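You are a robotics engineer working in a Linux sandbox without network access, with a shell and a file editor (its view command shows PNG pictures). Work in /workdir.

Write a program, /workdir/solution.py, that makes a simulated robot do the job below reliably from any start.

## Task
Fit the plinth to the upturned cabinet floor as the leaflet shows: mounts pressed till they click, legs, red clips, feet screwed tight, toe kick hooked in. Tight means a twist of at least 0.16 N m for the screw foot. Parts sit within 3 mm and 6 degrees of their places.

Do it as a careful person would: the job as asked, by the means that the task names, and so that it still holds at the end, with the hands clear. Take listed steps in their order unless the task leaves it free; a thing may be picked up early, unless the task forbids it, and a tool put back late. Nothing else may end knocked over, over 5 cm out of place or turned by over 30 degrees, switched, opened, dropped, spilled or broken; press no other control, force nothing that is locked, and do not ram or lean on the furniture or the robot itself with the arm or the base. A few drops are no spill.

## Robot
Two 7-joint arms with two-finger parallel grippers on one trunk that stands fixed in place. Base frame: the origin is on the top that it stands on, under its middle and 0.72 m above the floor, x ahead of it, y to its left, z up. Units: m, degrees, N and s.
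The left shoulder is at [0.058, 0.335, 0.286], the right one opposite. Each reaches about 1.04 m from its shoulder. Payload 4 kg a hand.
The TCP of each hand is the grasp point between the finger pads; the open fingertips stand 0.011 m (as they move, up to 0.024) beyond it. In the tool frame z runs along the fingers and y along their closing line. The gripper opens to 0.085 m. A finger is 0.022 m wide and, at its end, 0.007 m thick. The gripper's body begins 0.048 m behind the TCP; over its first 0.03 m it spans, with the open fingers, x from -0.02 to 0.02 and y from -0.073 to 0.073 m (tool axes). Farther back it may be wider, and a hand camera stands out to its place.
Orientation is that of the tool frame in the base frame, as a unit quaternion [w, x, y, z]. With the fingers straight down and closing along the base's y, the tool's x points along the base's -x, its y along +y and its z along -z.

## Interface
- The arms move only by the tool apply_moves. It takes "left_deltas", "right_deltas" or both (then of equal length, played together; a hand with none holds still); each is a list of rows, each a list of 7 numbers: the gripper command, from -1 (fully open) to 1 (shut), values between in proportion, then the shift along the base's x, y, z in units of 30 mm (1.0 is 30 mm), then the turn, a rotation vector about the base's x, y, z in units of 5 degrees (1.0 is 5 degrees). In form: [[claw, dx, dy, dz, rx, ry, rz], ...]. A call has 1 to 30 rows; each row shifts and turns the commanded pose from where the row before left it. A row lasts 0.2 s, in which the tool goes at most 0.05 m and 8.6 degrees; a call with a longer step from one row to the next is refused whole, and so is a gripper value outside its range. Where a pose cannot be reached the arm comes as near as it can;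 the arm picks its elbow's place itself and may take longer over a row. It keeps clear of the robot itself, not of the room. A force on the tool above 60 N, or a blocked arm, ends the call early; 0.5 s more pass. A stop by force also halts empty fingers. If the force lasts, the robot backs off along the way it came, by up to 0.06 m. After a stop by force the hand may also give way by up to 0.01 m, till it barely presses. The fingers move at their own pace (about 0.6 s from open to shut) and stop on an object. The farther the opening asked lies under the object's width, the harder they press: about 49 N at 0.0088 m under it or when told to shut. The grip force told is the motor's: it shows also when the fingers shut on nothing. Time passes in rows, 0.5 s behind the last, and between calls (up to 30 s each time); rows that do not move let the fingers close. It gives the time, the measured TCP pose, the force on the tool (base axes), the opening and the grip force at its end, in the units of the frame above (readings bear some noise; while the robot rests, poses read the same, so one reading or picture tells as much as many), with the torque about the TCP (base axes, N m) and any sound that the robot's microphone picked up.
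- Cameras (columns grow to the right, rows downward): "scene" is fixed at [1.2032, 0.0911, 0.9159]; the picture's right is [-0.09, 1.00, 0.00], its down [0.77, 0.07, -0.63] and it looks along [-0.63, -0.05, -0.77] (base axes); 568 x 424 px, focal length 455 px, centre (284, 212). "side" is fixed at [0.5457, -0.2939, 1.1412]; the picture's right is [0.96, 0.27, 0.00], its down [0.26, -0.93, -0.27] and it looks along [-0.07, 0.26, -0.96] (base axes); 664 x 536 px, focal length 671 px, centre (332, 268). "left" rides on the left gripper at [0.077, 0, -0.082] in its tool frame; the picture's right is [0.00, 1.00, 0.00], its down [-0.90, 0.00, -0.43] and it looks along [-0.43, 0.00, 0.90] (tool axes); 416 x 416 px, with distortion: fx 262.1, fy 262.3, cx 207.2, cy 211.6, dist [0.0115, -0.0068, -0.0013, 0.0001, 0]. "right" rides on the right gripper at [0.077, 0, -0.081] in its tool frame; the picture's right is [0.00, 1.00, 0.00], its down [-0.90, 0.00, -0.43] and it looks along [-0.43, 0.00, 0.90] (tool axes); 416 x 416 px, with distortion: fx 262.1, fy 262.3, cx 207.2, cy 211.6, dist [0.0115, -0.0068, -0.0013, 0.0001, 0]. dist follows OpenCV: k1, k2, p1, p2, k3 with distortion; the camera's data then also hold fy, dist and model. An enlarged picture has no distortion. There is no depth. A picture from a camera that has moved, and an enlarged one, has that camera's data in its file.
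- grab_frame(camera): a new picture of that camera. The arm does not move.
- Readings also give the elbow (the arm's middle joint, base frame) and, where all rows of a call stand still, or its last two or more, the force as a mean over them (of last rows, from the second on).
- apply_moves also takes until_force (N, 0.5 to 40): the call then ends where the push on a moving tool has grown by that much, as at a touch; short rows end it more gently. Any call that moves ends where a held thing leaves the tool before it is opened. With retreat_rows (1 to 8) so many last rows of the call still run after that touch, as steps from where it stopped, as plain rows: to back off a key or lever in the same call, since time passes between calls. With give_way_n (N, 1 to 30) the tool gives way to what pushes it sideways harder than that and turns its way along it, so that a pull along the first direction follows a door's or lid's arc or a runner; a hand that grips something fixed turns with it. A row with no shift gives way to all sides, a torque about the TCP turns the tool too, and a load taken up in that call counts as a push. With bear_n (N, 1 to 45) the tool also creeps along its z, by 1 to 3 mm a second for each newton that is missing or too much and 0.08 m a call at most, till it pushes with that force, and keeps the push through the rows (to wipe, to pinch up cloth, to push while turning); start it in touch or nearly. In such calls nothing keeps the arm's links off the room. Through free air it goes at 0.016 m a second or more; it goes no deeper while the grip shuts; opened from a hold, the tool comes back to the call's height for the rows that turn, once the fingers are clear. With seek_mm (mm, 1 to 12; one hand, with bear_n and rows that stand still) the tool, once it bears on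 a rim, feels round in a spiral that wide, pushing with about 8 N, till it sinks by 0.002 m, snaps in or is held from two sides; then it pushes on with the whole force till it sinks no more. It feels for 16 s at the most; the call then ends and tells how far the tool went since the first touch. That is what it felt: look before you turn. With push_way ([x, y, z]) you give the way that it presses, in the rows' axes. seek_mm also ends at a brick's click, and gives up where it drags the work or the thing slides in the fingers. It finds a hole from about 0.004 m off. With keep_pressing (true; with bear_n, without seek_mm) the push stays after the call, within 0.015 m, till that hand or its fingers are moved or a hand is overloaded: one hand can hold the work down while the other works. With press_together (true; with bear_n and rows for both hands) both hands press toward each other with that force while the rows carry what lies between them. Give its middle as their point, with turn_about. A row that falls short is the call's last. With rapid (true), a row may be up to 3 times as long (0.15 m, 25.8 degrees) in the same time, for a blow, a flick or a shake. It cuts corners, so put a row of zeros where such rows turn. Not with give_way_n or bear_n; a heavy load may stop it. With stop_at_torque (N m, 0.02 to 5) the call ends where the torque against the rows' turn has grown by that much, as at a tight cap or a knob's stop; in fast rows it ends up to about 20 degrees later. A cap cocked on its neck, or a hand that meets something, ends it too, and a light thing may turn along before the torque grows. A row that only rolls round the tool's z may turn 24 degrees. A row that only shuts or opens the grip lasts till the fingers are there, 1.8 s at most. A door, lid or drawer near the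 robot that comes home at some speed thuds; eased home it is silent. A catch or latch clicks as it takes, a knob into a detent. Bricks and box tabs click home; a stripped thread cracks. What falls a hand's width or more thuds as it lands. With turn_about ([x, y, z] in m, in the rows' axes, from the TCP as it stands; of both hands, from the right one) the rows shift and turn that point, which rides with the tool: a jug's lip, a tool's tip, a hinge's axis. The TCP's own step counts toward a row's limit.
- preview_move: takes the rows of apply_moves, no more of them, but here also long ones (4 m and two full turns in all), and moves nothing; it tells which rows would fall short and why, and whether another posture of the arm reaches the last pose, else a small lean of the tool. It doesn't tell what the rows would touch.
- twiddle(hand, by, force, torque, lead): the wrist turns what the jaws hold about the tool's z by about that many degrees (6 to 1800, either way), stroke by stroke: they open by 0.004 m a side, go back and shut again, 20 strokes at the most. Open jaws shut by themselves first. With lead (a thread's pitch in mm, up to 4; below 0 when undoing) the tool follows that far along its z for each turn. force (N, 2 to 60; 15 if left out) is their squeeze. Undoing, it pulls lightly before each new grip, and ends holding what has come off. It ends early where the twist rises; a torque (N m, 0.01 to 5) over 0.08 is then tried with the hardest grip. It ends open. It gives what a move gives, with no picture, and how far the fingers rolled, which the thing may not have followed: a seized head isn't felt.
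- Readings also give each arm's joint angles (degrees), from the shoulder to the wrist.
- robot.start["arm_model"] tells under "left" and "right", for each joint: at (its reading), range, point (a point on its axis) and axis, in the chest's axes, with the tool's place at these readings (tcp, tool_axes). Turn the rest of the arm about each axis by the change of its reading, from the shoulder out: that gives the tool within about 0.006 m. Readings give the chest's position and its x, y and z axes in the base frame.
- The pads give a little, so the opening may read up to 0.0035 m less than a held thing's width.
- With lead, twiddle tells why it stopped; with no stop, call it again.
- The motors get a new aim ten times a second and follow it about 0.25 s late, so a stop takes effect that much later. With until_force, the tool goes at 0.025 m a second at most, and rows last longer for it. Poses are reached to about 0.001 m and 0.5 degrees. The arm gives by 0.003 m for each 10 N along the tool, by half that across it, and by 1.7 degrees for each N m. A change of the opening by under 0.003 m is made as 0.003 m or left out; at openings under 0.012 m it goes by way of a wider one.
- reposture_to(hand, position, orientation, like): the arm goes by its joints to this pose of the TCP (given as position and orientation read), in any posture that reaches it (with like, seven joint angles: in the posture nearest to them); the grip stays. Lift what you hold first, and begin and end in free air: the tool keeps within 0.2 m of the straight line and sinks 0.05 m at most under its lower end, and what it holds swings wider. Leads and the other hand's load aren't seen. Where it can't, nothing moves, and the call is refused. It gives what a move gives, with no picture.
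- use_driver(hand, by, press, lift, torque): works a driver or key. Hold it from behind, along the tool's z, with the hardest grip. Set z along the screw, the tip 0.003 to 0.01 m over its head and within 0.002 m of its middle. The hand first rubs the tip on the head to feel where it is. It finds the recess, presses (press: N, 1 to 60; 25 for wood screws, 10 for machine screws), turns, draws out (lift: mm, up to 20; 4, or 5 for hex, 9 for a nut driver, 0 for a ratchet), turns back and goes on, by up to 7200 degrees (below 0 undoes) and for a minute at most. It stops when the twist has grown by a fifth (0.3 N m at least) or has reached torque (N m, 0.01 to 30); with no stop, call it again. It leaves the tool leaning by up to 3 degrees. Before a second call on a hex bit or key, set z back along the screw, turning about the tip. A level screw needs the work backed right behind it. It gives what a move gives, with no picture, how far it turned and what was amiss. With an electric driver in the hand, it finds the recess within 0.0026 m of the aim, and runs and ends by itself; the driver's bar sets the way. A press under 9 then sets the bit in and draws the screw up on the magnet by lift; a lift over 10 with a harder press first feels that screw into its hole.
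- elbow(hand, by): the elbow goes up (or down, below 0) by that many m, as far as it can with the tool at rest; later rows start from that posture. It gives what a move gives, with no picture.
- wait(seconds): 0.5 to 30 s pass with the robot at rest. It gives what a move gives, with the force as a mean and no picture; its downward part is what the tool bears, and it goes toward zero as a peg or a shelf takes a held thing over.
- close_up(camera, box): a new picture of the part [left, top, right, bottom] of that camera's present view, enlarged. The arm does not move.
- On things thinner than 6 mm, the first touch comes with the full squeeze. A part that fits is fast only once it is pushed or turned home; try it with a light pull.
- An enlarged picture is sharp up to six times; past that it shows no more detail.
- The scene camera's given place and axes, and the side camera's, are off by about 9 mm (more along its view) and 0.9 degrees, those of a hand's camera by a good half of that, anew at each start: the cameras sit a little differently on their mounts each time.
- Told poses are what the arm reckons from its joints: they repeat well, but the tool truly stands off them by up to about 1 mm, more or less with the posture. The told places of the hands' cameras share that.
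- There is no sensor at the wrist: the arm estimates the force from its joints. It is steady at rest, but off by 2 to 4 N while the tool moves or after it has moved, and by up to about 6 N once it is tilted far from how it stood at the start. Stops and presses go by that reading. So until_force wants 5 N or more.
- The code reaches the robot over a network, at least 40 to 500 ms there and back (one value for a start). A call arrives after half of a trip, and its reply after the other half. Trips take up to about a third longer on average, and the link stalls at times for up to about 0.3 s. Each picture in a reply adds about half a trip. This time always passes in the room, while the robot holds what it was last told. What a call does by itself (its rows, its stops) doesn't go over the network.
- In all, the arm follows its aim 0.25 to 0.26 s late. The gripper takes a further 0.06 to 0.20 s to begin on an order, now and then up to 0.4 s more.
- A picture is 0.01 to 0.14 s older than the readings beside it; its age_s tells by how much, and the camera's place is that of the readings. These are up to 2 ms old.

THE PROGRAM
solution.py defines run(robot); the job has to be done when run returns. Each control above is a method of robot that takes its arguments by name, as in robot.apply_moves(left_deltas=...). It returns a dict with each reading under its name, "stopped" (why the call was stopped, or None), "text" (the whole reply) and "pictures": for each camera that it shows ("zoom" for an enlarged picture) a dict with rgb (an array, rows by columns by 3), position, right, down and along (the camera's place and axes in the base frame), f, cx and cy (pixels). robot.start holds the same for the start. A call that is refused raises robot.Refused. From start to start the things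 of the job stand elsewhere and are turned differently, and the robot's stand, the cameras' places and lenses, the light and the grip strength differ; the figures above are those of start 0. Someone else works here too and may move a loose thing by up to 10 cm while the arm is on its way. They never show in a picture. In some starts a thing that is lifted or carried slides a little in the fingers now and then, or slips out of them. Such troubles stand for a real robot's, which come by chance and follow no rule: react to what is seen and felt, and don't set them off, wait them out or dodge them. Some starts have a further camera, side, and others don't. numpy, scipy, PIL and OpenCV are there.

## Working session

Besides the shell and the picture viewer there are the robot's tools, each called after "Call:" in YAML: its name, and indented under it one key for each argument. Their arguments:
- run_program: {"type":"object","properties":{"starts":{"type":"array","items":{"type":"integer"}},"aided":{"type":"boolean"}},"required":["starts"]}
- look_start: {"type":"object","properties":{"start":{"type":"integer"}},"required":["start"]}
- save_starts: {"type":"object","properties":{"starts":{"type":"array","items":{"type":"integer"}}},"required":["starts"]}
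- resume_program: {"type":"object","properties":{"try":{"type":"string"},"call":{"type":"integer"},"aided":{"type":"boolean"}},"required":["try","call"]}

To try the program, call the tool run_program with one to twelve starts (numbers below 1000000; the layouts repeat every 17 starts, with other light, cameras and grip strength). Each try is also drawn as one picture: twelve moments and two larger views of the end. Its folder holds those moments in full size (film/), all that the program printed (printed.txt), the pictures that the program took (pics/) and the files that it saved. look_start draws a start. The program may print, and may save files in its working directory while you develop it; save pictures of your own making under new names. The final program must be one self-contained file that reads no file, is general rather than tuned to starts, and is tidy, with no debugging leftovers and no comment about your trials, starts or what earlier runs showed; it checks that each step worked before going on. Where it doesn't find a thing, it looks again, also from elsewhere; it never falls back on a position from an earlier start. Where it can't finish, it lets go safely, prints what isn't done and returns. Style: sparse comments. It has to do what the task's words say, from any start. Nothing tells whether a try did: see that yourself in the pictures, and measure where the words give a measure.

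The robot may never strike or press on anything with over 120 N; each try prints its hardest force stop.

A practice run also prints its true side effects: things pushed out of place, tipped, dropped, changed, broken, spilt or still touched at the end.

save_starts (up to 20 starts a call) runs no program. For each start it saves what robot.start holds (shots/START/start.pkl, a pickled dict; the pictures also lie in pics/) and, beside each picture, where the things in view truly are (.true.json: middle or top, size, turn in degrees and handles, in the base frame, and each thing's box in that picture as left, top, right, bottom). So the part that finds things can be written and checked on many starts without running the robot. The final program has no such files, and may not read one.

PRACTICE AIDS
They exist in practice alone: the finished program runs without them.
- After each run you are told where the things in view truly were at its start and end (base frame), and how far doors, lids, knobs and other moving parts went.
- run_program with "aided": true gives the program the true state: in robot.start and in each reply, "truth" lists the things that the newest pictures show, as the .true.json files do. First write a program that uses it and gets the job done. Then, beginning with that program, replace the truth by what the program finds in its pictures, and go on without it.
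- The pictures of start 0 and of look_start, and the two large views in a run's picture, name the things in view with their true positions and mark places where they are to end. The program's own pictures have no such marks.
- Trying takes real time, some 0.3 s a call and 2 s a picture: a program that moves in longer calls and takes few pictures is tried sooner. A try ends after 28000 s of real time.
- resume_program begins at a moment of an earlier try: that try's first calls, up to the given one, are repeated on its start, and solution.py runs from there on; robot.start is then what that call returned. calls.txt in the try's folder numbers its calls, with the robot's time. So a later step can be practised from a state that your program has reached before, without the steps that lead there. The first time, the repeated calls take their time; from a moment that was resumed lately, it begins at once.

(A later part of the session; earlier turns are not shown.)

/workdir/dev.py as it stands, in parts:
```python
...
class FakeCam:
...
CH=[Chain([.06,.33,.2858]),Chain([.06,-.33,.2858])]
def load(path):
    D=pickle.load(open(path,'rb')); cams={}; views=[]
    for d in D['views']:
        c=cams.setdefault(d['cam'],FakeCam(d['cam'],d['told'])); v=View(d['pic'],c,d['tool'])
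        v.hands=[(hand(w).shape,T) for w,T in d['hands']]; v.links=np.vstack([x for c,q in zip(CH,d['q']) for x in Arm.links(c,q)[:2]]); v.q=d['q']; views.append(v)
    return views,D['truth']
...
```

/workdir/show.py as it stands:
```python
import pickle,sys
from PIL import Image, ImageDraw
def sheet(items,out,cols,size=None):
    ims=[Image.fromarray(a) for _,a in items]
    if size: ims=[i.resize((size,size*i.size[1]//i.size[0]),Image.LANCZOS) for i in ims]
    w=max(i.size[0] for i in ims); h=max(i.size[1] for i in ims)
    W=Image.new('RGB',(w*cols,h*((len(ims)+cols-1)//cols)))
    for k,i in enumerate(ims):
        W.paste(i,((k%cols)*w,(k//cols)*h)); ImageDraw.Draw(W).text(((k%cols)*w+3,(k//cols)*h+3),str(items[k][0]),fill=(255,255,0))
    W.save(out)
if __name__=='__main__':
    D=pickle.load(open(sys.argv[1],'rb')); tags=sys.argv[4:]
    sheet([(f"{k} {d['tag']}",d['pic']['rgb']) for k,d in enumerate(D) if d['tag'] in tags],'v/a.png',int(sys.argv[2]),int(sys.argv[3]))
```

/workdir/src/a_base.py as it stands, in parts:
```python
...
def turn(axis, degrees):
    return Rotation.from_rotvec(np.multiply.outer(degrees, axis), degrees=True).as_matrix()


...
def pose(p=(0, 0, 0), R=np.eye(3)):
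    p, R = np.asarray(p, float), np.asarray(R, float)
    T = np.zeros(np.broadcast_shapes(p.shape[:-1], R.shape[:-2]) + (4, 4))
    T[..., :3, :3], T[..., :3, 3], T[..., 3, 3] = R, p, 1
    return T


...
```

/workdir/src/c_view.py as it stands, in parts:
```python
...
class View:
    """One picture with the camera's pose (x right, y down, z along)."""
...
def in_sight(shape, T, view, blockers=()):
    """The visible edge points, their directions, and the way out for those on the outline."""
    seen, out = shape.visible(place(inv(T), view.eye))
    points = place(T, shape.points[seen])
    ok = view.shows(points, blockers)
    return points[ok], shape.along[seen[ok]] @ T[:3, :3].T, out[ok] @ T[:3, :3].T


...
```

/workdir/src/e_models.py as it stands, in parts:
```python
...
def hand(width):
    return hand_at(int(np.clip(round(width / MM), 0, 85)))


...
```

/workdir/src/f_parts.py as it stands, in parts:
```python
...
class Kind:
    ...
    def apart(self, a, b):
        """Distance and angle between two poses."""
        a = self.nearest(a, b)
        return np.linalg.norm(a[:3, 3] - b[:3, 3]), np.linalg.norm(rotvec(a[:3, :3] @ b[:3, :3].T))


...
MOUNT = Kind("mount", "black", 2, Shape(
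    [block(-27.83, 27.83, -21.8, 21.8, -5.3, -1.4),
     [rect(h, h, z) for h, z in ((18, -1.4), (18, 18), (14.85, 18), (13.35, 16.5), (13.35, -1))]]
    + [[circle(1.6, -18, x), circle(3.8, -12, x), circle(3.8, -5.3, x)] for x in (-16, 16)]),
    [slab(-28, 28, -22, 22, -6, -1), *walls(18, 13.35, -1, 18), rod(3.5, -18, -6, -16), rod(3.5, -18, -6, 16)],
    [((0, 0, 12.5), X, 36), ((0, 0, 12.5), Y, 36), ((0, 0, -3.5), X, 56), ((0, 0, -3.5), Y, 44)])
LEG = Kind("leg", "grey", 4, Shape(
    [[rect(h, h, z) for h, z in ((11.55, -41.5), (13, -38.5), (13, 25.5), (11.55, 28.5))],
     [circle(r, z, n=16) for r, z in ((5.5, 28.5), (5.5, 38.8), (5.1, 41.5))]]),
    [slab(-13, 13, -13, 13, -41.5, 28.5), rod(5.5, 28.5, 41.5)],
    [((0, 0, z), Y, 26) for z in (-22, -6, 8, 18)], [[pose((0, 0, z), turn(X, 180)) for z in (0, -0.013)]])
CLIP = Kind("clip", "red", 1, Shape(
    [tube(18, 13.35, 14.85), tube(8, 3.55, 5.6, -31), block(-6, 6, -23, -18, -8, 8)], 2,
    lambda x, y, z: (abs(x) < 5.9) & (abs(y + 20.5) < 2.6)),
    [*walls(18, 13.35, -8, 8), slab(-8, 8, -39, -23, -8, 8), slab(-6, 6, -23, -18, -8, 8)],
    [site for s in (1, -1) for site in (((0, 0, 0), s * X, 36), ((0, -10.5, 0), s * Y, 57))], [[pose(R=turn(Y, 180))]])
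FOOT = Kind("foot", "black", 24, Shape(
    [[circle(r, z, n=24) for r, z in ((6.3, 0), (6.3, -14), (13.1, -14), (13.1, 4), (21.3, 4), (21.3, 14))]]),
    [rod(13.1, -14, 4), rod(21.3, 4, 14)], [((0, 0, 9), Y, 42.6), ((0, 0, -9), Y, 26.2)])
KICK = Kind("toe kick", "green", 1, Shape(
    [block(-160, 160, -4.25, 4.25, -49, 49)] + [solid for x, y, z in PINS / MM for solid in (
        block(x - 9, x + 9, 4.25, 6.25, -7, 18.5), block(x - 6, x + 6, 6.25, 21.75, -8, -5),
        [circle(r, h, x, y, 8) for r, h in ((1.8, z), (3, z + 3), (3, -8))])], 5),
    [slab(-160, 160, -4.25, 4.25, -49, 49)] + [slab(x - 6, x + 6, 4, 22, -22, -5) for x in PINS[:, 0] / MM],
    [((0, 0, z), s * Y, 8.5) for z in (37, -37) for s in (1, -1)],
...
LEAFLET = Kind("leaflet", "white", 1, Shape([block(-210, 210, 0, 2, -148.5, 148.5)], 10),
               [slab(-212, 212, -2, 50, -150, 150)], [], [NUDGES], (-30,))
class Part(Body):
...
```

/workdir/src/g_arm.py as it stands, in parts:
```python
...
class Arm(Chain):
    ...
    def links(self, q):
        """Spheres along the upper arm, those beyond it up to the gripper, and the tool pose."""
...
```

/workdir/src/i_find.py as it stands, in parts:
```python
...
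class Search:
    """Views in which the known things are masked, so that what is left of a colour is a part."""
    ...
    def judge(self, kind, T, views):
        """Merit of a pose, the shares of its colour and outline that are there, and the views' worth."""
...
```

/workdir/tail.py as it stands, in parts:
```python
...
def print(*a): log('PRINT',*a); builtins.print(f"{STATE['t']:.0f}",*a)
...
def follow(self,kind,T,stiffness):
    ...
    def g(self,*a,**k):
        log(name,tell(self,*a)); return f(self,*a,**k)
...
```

View /workdir/v/a.png

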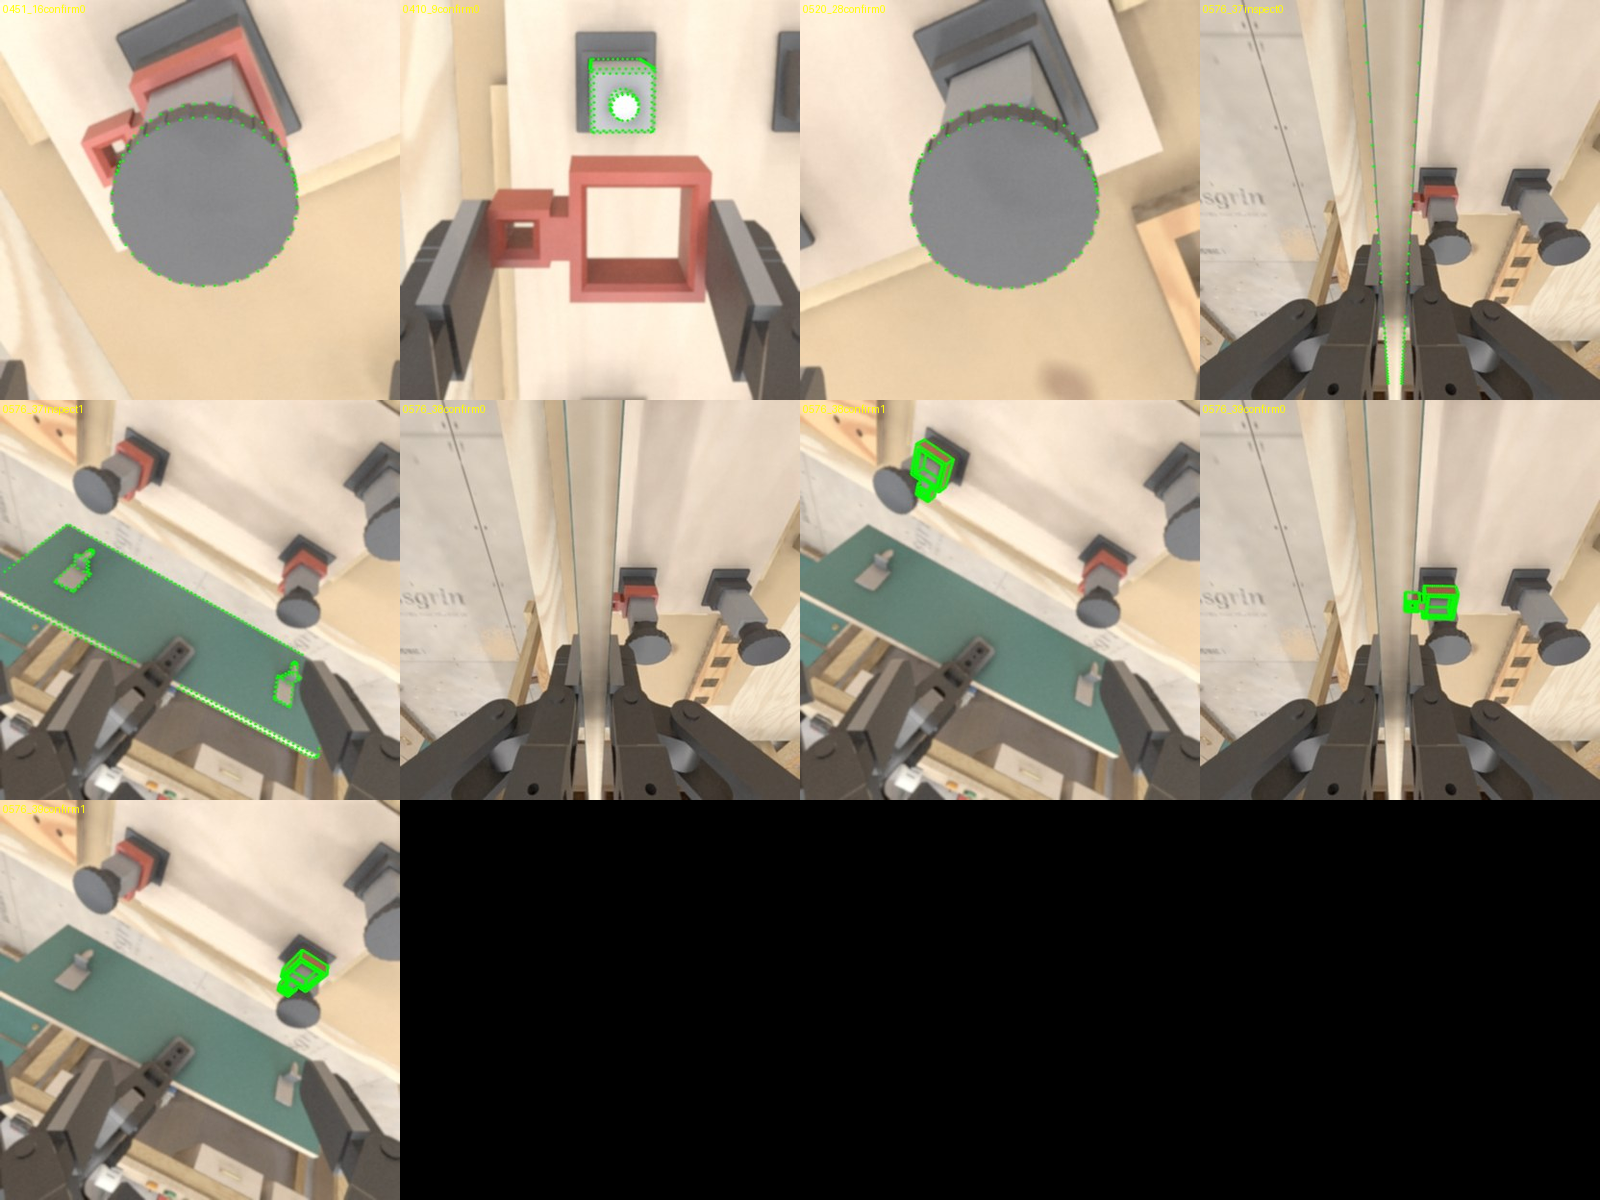

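```bash
cd /workdir && cat >> dev.py <<'EOF'

KINDS={k.name:k for k in (MOUNT,LEG,CLIP,FOOT,KICK,LEAFLET)}
def loadp(path):
    D=pickle.load(open(path,'rb')); cams={}; views=[]
    for d in D['views']:
        c=cams.setdefault(d['cam'],FakeCam(d['cam'],d['told'])); c.mount=d['mount']; c.board=d['board']
        v=View({**d['pic'],'rgb':cv2.imdecode(d['pic']['rgb'],1)},c,d['tool'])
        v.hands=[(hand(w).shape,T) for w,T in d['hands']]; v.links=np.vstack([x for c,q in zip(CH,d['q']) for x in Arm.links(c,q)[:2]]); v.q=d['q']; views.append(v)
    D['views']=views
    return D
EOF
cat > t14.py <<'EOF'
from dev import *
rng=np.random.default_rng(0); rows=[]
for f in sorted(glob.glob('runs/01[46]_start8/p*.pkl')):
    if 'update' in f: continue
    D=loadp(f); kind=KINDS[D['kind']]
    S=Search(D['views'],D['jig'],[Part(KINDS[n],T) for n,T in D['known']])
    out=[]
    for k in range(9):
        d=rng.uniform(.012,.05)*(turn(Z,rng.uniform(0,360))@X)*(k>0)
        T=pose(D['T'][:3,3]+d,turn(Z,rng.uniform(-20,20)*(k>0))@D['T'][:3,:3])
        got=[]; judge=S.judge; S.judge=lambda k,P,v:(got.append((judge(k,P,v),P)),got[-1][0])[1]
        S.follow(kind,T,D['stiffness']); del S.judge; j,P=max(got,key=lambda g:g[0][0])
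        n=sum(in_sight(kind.shape,P,v,S.blockers)[2].any(1).sum() for v in S.views)
        out.append((j[1],j[2],n,kind.apart(P,D['found'])[0]*1e3,np.linalg.norm(P[:3,3]-T[:3,3])*1e3))
    o=np.array(out); bad=o[1:][(o[1:,3]>3)]
    w=bad[bad[:,1].argmax()] if len(bad) else None
    print(f[-22:-4],kind.name,o[0,:3].round(2),'worst',None if w is None else w.round(2))
EOF
python3 t14.py
```

```text
rt8/p0123_1confirm mount [ 1.    0.95 81.  ] worst [ 0.13  0.4  57.   27.39 17.16]
rt8/p0128_2inspect mount [ 1.    0.92 63.  ] worst [ 0.61  0.2  55.   26.56 18.71]
rt8/p0133_3inspect mount [ 0.99  0.87 63.  ] worst [ 0.81  0.2  84.   12.19  5.27]
rt8/p0152_4confirm mount [ 1.    0.97 62.  ] worst [ 0.65  0.5  64.   10.49 17.02]
rt8/p0157_5confirm mount [ 1.    0.97 62.  ] worst [ 0.49  0.67 94.   14.61 18.65]
rt8/p0162_6inspect mount [ 0.98  0.94 63.  ] worst [ 0.83  0.27 66.    9.14 10.19]
rt8/p0166_7inspect mount [ 0.99  0.94 63.  ] worst [-1.    0.35 13.   47.55 11.27]
rt8/p0189_8confirm mount [ 1.    0.97 62.  ] worst [ 0.71  0.21 64.    4.23 14.52]
rt8/p0195_9confirm mount [ 0.99  0.96 80.  ] worst [-0.31  0.06 64.   28.91 12.73]
t8/p0200_10inspect mount [ 1.    0.96 63.  ] worst [ 0.42  0.13 71.   28.67 16.09]
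t8/p0205_11inspect mount [ 0.99  0.95 63.  ] worst [ 0.75  0.27 68.   13.5   5.29]
t8/p0228_12confirm mount [ 1.    0.97 62.  ] worst [ 0.66  0.27 77.    8.08 17.7 ]
t8/p0237_13confirm mount [ 0.98  0.94 86.  ] worst [ 0.08  0.17 64.   23.99 16.19]
t8/p0242_14inspect mount [ 1.    0.95 61.  ] worst [ 0.95  0.3  60.    4.31 16.18]
t8/p0247_15inspect mount [ 0.98  0.88 61.  ] worst [ 0.24  0.15 88.   31.66 27.13]
t8/p0265_16confirm mount [ 1.    0.96 62.  ] worst [ 0.01  0.25 57.   24.29 15.22]
t8/p0270_17confirm leg [ 0.97  0.61 94.  ] worst [-1.    0.34 16.   58.07 13.03]
t8/p0275_18inspect leg [ 0.42  0.64 59.  ] worst [ 0.43  0.21 71.   10.41  7.26]
t8/p0280_19inspect leg [ 0.62  0.81 59.  ] worst [ 0.56  0.32 57.    7.83  5.27]
t8/p0280_20confirm mount [ 0.88  0.96 58.  ] worst [ 0.3   0.24 62.   13.67 17.75]
t8/p0290_21confirm leg [ 1.    0.83 67.  ] worst [ 0.54  0.28 92.   12.19 10.86]
t8/p0295_22confirm leg [ 0.99  0.7  74.  ] worst [ 0.38  0.17 60.    9.25 20.45]
t8/p0300_23inspect leg [ 0.5   0.93 82.  ] worst [ 0.38  0.22 62.   11.31  8.67]
t8/p0305_24inspect leg [ 0.99  0.9  51.  ] worst [ 0.11  0.13 78.   21.62 12.71]
t8/p0305_25confirm mount [ 0.87  0.96 58.  ] worst [ 0.42  0.59 58.   11.12 17.21]
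t8/p0315_26confirm leg [ 1.    0.91 71.  ] worst [ 0.71  0.24 94.   10.16  7.  ]
t8/p0323_27confirm leg [ 0.78  0.6  92.  ] worst [-1.    0.15 10.   45.22  1.07]
t8/p0328_28inspect leg [ 0.52  0.81 65.  ] worst [ 0.02  0.3  82.   24.66 25.42]
t8/p0333_29inspect leg [ 0.98  0.92 65.  ] worst [-1.    0.34 91.   44.32 19.95]
t8/p0333_30confirm mount [ 0.95  0.98 54.  ] worst [ 0.69  0.44 92.    4.84 18.25]
t8/p0343_31confirm leg [ 0.99  0.98 66.  ] worst [-1.    0.46 81.   10.59  8.54]
t8/p0349_32confirm leg [ 0.92  0.67 92.  ] worst [ 0.4   0.29 92.   10.85 19.57]
t8/p0354_33inspect leg [ 0.61  0.95 64.  ] worst [ 0.79  0.15 86.    8.85 14.2 ]
t8/p0359_34inspect leg [ 0.98  0.85 62.  ] worst [ 0.    0.92 31.   47.27  2.51]
t8/p0359_35confirm mount [ 0.98  0.98 56.  ] worst [ 0.69  0.59 43.    7.74  4.91]
t8/p0369_36confirm leg [ 0.99  0.98 66.  ] worst [ 0.    0.73 91.   10.95  2.98]
rt8/p0377_1confirm clip [  0.98   0.8  114.  ] worst [ -0.47   0.11 100.    23.49   4.09]
rt8/p0382_2inspect clip [  0.9    0.96 129.  ] worst [  0.51   0.21 124.    10.63   8.3 ]
rt8/p0386_3inspect clip [  0.88   0.93 129.  ] worst [ -0.1    0.24 137.    16.33  12.37]
rt8/p0386_4confirm leg [ 0.99  0.94 54.  ] worst [-0.37  0.24 91.   12.75 10.35]
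rt8/p0394_5confirm clip [  0.94   0.91 105.  ] worst [-0.69  0.21 78.   17.84  7.44]
rt8/p0400_6confirm clip [  0.93   0.83 136.  ] worst [-0.55  0.22 65.   42.4   1.53]
rt8/p0405_7inspect clip [  0.88   0.93 149.  ] worst [  0.68   0.5  153.     5.08  11.1 ]
rt8/p0410_8inspect clip [  0.93   0.97 149.  ] worst [  0.41   0.23 158.     7.69   8.35]
rt8/p0410_9confirm leg [ 0.    0.81 57.  ] worst [-1.    0.29 76.    5.81 16.16]
t8/p0418_10confirm clip [ 0.87  0.82 98.  ] worst [ -1.     0.11 135.    22.81   4.69]
t8/p0424_11confirm foot [ 0.76  0.79 56.  ] worst [ 0.57  0.12 56.    3.63 21.84]
t8/p0429_12inspect foot [ 0.96  0.81 39.  ] worst [-1.    0.19 13.   41.26 13.72]
t8/p0433_13inspect foot [ 0.93  0.78 38.  ] worst [ 0.99  0.31 43.    4.74 10.27]
t8/p0433_14confirm leg [ 0.91  0.82 46.  ] worst [ 0.5   0.4  70.    4.71 15.05]
t8/p0442_15confirm foot [ 0.96  0.85 56.  ] worst [ 0.61  0.25 56.    4.6  17.28]
t8/p0451_16confirm foot [ 0.27  0.88 56.  ] worst [ 0.01  0.11 56.    7.72 17.38]
t8/p0458_17confirm foot [ 0.92  0.86 56.  ] worst [ 0.74  0.14 56.    3.83 22.33]
t8/p0463_18inspect foot [ 0.92  0.92 39.  ] worst [-0.91  0.16 18.   45.15  6.95]
t8/p0467_19inspect foot [ 0.96  0.89 40.  ] worst [ 0.96  0.3  56.   13.75 16.18]
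t8/p0467_20confirm leg [ 0.91  0.81 68.  ] worst [ 0.34  0.39 78.    9.35  5.06]
t8/p0476_21confirm foot [ 0.97  0.86 56.  ] worst [-1.    0.21  9.   63.77 14.71]
t8/p0485_22confirm foot [ 0.98  0.86 56.  ] worst [ 0.98  0.66 56.    3.35 15.26]
t8/p0492_23confirm foot [ 0.95  0.84 56.  ] worst [ 0.76  0.28 56.    3.7  23.78]
t8/p0497_24inspect foot [ 0.99  0.86 38.  ] worst [ 0.42  0.08 37.   28.25 14.77]
t8/p0501_25inspect foot [ 1.    0.81 38.  ] worst [ 0.89  0.25 48.   15.85  5.71]
t8/p0501_26confirm leg [ 0.97  0.81 57.  ] worst [-1.    0.2  79.   11.9   8.29]
t8/p0510_27confirm foot [ 0.76  0.84 56.  ] worst [ 0.51  0.16 56.    5.52 14.51]
t8/p0520_28confirm foot [ 0.45  0.85 56.  ] worst [-1.    0.17 12.   61.96 17.97]
t8/p0527_29confirm foot [ 0.88  0.89 56.  ] worst [ 0.68  0.11 56.    3.45 21.27]
t8/p0532_30inspect foot [ 0.95  0.93 39.  ] worst [ 0.97  0.3  54.   11.1  15.7 ]
t8/p0536_31inspect foot [ 0.93  0.89 39.  ] worst [ 0.81  0.52 38.    4.9  18.05]
t8/p0536_32confirm leg [ 0.77  0.82 45.  ] worst [ 0.    0.49 91.   16.08 10.05]
t8/p0545_33confirm foot [ 0.68  0.86 56.  ] worst [ 0.34  0.13 56.    6.71 16.97]
t8/p0554_34confirm foot [ 0.85  0.82 56.  ] worst [ 0.88  0.58 56.    4.07 16.79]
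t8/p0559_35confirm toe kick [  0.99   0.85 131.  ] worst [ 0.99  0.35 64.   28.78  0.82]
t8/p0564_36inspect toe kick [ 0.99  0.98 69.  ] worst [ 0.94  0.56 62.   39.53  0.22]
t8/p0576_37inspect toe kick [  0.27   0.96 200.  ] worst [  0.2    0.53 180.    13.24  16.47]
t8/p0576_38confirm clip [ 0.6  0.8 40. ] worst [ 0.27  0.42 44.    6.28  9.69]
t8/p0576_39confirm clip [-0.03  0.83 83.  ] worst [-0.69  0.36 75.   24.6   1.25]
t8/p0584_40confirm toe kick [  1.     0.83 123.  ] worst [  1.     0.77 119.    21.17   0.31]
```

```bash
cd /workdir && cat sub.py && grep -n "insert left foot" -A12 runs/016_start8/mycalls.txt | head -40 | cut -c1-260; grep -n "insert right foot" -A12 runs/016_start8/mycalls.txt | grep -E "until_force|apply" | cut -c1-200; ls runs/009_start1 | head; grep -rh "twiddle\|rolled" runs/009_start1/*.txt | head -20 | cut -c1-600
```

```text
def sub(f,a,b,n=1):
    s=open(f).read(); assert s.count(a)>=1,(f,a); open(f,'w').write(s.replace(a,b) if n==0 else s.replace(a,b,n))
def between(f,a,b,new):
    s=open(f).read(); i=s.index(a); j=s.index(b,i) if b else len(s); open(f,'w').write(s[:i]+new+s[j:])
88:[617s #432] insert left foot at [115. -45. 132.] tilt 1
89-[617s #433]    close_up  {'camera': 'left'}  
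90-[617s #433]   inspect foot ok col 0.93 out 0.78 w 0.3 moved [0.5 0.1 0.5] [-0. -0.  0.] err [-0.2 -0.3 -0.5] tilt 0.1/0 yaw 0.0
91-[617s #433]   confirm leg ok col 0.91 out 0.82 w 0.1 moved [-0.   0.   0.1] [ 0.1 -0.1 -0. ] err [ 0.3 -0.7 -0.3] tilt 0.5/0 yaw -0.3
92-[617s #433]   aim [0.4 0.7 0. ] [ 0.   0.  -0.3]
93-[618s #434]    apply_moves left {} p [115.  -44.2 196.5] F [ 0.5  0.1 -0.2] w 42.4 q [-18.  40.   2.  69.  -1.  71. -32.]  
94-[620s #435]    apply_moves left {'until_force': 10} p [115.1 -44.9 159.7] F [ 3.   1.  -1.4] w 42.4 q [-18.  42.   2.  72.  -1.  65. -32.]  
95-[622s #436]    wait  {}  
96-[624s #437]    apply_moves left {'until_force': 9} p [115.2 -44.5 149.2] F [1.3 1.9 0.3] w 42.4 q [-18.  43.   1.  73.  -1.  64. -31.] stopped in row 10 (left hand): the force on the tool changed by as much as was asked; the commanded pose now lies on the r
97-[629s #438]    apply_moves left {} p [116.  -46.3 148.6] F [1.5 1.9 2.6] w 42.4 q [  2.  50. -41.  70.  32.  71. 123.]  
98-[630s #439]    apply_moves left {} p [115.6 -45.7 146.9] F [ 2.  -1.5 -1.4] w 53.6 q [  2.  50. -41.  70.  32.  71. 123.]  
99-[632s #440]    apply_moves left {} p [114.9 -45.6 165.4] F [-0.1 -0.5 -0.6] w 53.6 q [  2.  49. -41.  69.  31.  73. 124.]  
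100-[633s #441]    apply_moves left {} p [114.1 -45.4 224.1] F [ 1.4  2.2 -0.8] w 53.6 q [  2.  46. -42.  63.  29.  82. 126.]  
--
181:[1079s #500] insert left foot at [115.  65. 132.] tilt 1
182-[1079s #501]    close_up  {'camera': 'left'}  
183-[1079s #501]   inspect foot ok col 1.00 out 0.81 w 0.1 moved [0.3 0.1 0.2] [ 0.1 -0.4 -0. ] err [-0.4 -0.7 -0.1] tilt 0.5/1 yaw 0.0
184-[1079s #501]   confirm leg ok col 0.97 out 0.81 w 0.2 moved [ 0.1 -0.2  0.1] [ 0.2 -0.3 -0.1] err [ 0.4 -0.4 -0.3] tilt 0.5/0 yaw -0.0
185-[1079s #501]   aim [0.5 0.6 0. ] [0. 0. 0.]
186-[1080s #502]    apply_moves left {} p [115.7  65.  197.3] F [-2.1  0.9 -0.2] w 42.0 q [-22.  27.   1.  92.  -0.  60. -36.]  
187-[1082s #503]    apply_moves left {'until_force': 10} p [115.5  64.8 160.7] F [ 0.2 -0.1  0.5] w 42.0 q [-22.  30.   1.  96.  -0.  54. -36.]  
188-[1083s #504]    wait  {}  
189-[1086s #505]    apply_moves left {'until_force': 9} p [115.4  65.3 150.5] F [ 1.2 -0.7  0.6] w 42.0 q [-22.  30.   1.  96.  -0.  53. -36.] stopped in row 10 (left hand): the force on the tool changed by as much as was asked; the commanded pose now lies on 
190-[1091s #506]    apply_moves left {} p [115.8  64.  149.4] F [1.  0.4 3.7] w 42.0 q [  7.  39. -45.  94.  31.  60. 113.]  
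191-[1092s #507]    apply_moves left {} p [115.8  64.  147.4] F [0.6 0.5 1.1] w 53.6 q [  7.  40. -45.  94.  31.  60. 113.]  
192-[1093s #508]    apply_moves left {} p [115.7  64.2 166. ] F [-1.   0.9 -0.5] w 53.6 q [  8.  38. -46.  93.  30.  62. 114.]  
193-[1094s #509]    apply_moves left {} p [116.2  63.8 225.1] F [-0.7  0.9 -2.8] w 53.6 q [  9.  34. -49.  87.  26.  71. 117.]  
140-[849s #468]    apply_moves right {} p [-114.2   64.3  199.3] F [1.1 1.3 0.5] w 42.4 q [ 29.  31.   2.  84.  -0.  63. -29.]  
141-[851s #469]    apply_moves right {'until_force': 10} p [-115.    64.8  162.3] F [1.4 0.9 2. ] w 42.4 q [ 29.  34.   2.  88.  -0.  57. -29.]  
143-[855s #471]    apply_moves right {'until_force': 9} p [-114.6   64.8  151.1] F [0.7 1.3 2.2] w 42.4 q [ 29.  34.   2.  89.  -0.  56. -29.] stopped in row 10 (right hand): the force on the tool cha
144-[860s #472]    apply_moves right {} p [-115.    64.9  150.4] F [2.7 2.1 3.9] w 42.4 q [ 57.  41. -44.  88.  29.  65. 123.]  
145-[861s #473]    apply_moves right {} p [-115.4   65.   148.5] F [2.6 1.  1.2] w 54.0 q [ 57.  41. -44.  87.  29.  65. 123.]  
146-[862s #474]    apply_moves right {} p [-115.    64.9  167.1] F [ 2.4  0.6 -0.1] w 54.0 q [ 57.  40. -45.  86.  28.  68. 124.]  
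147-[863s #475]    apply_moves right {} p [-112.7   65.   225.2] F [1.5 0.4 0.6] w 54.0 q [ 58.  37. -47.  80.  25.  76. 127.]  
234-[1314s #537]    apply_moves right {} p [-114.   -45.2  198.3] F [ 1.4 -0.2  0.4] w 42.4 q [ 25.  45.  -0.  60.   0.  75. -35.]  
235-[1316s #538]    apply_moves right {'until_force': 10} p [-114.7  -45.1  161.9] F [ 2.3 -1.5  1.8] w 42.4 q [ 25.  46.   0.  63.   0.  70. -35.]  
237-[1320s #540]    apply_moves right {'until_force': 9} p [-114.9  -44.6  150.4] F [ 1.9 -0.5  2.8] w 42.4 q [ 25.  47.   0.  64.   0.  68. -35.] stopped in row 10 (right hand): the force on the tool
238-[1325s #541]    apply_moves right {} p [-114.7  -44.9  149.5] F [ 0.7 -0.5  2.9] w 42.4 q [ 43.  52. -41.  63.  31.  76. 123.]  
239-[1326s #542]    apply_moves right {} p [-115.1  -44.8  147.3] F [1.7 0.1 0.8] w 53.6 q [ 44.  52. -41.  63.  31.  76. 123.]  
240-[1328s #543]    apply_moves right {} p [-115.6  -45.1  165.6] F [ 2.3 -0.1  0.1] w 53.6 q [ 43.  51. -41.  62.  31.  78. 124.]  
241-[1329s #544]    apply_moves right {} p [-115.8  -45.5  224.3] F [2.4 0.6 0. ] w 53.6 q [ 42.  48. -42.  55.  29.  86. 126.]  
calls.txt
film
film.png
log.txt
pics
printed.txt
solution.py
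93 207.0 s twiddle
95 240.1 s twiddle
97 273.2 s twiddle
99 306.3 s twiddle
101 343.9 s twiddle
103 385.2 s twiddle
118 422.2 s twiddle
twiddle t=207.0 p=[0.448, -0.1236, 0.152] q=[0.002, -0.384, 0.923, -0.004] F=[-0.3, 0.4, 1.1] T=[-0.18, -0.04, 0.15] w=0.0616 gf=0.0 stop=None {'fingers rolled': 360.0, 'strokes': 4}
twiddle t=240.1 p=[0.4476, -0.1228, 0.1511] q=[0.002, -0.382, 0.924, -0.006] F=[1.0, 0.4, 1.0] T=[-0.03, 0.23, -0.09] w=0.0616 gf=0.1 stop=None {'fingers rolled': 360.0, 'strokes': 4}
twiddle t=273.2 p=[0.4485, -0.1229, 0.1498] q=[0.002, -0.38, 0.925, -0.006] F=[-1.5, 0.2, 0.8] T=[0.03, -0.2, -0.19] w=0.0616 gf=0.2 stop=None {'fingers rolled': 360.0, 'strokes': 4}
twiddle t=306.3 p=[0.4468, -0.1221, 0.1495] q=[0.004, -0.381, 0.925, -0.008] F=[-0.8, 0.2, 1.0] T=[0.11, -0.07, 0.01] w=0.0621 gf=0.2 stop=None {'fingers rolled': 360.0, 'strokes': 4}
twiddle t=343.9 p=[0.4473, -0.122, 0.1485] q=[0.005, -0.43, 0.903, -0.008] F=[-0.5, 0.6, 1.5] T=[-0.05, -0.05, -0.08] w=0.0621 gf=0.1 stop=None {'fingers rolled': 360.0, 'strokes': 4}
twiddle t=385.2 p=[0.4467, -0.1229, 0.1479] q=[-0.004, 0.816, -0.579, 0.009] F=[-0.2, -0.9, 1.1] T=[0.29, 0.0, -0.09] w=0.0621 gf=0.0 stop=the twist at the wrist rose to the torque asked for {'fingers rolled': 324.0, 'strokes': 5}
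twiddle t=422.2 p=[0.6119, 0.0394, 0.145] q=[0.001, 0.991, -0.131, -0.002] F=[-2.2, -0.3, 1.4] T=[0.23, -0.36, -0.12] w=0.0 gf=32.2 stop=the grip shut on nothing {'fingers rolled': 60.0, 'strokes': 1}
```

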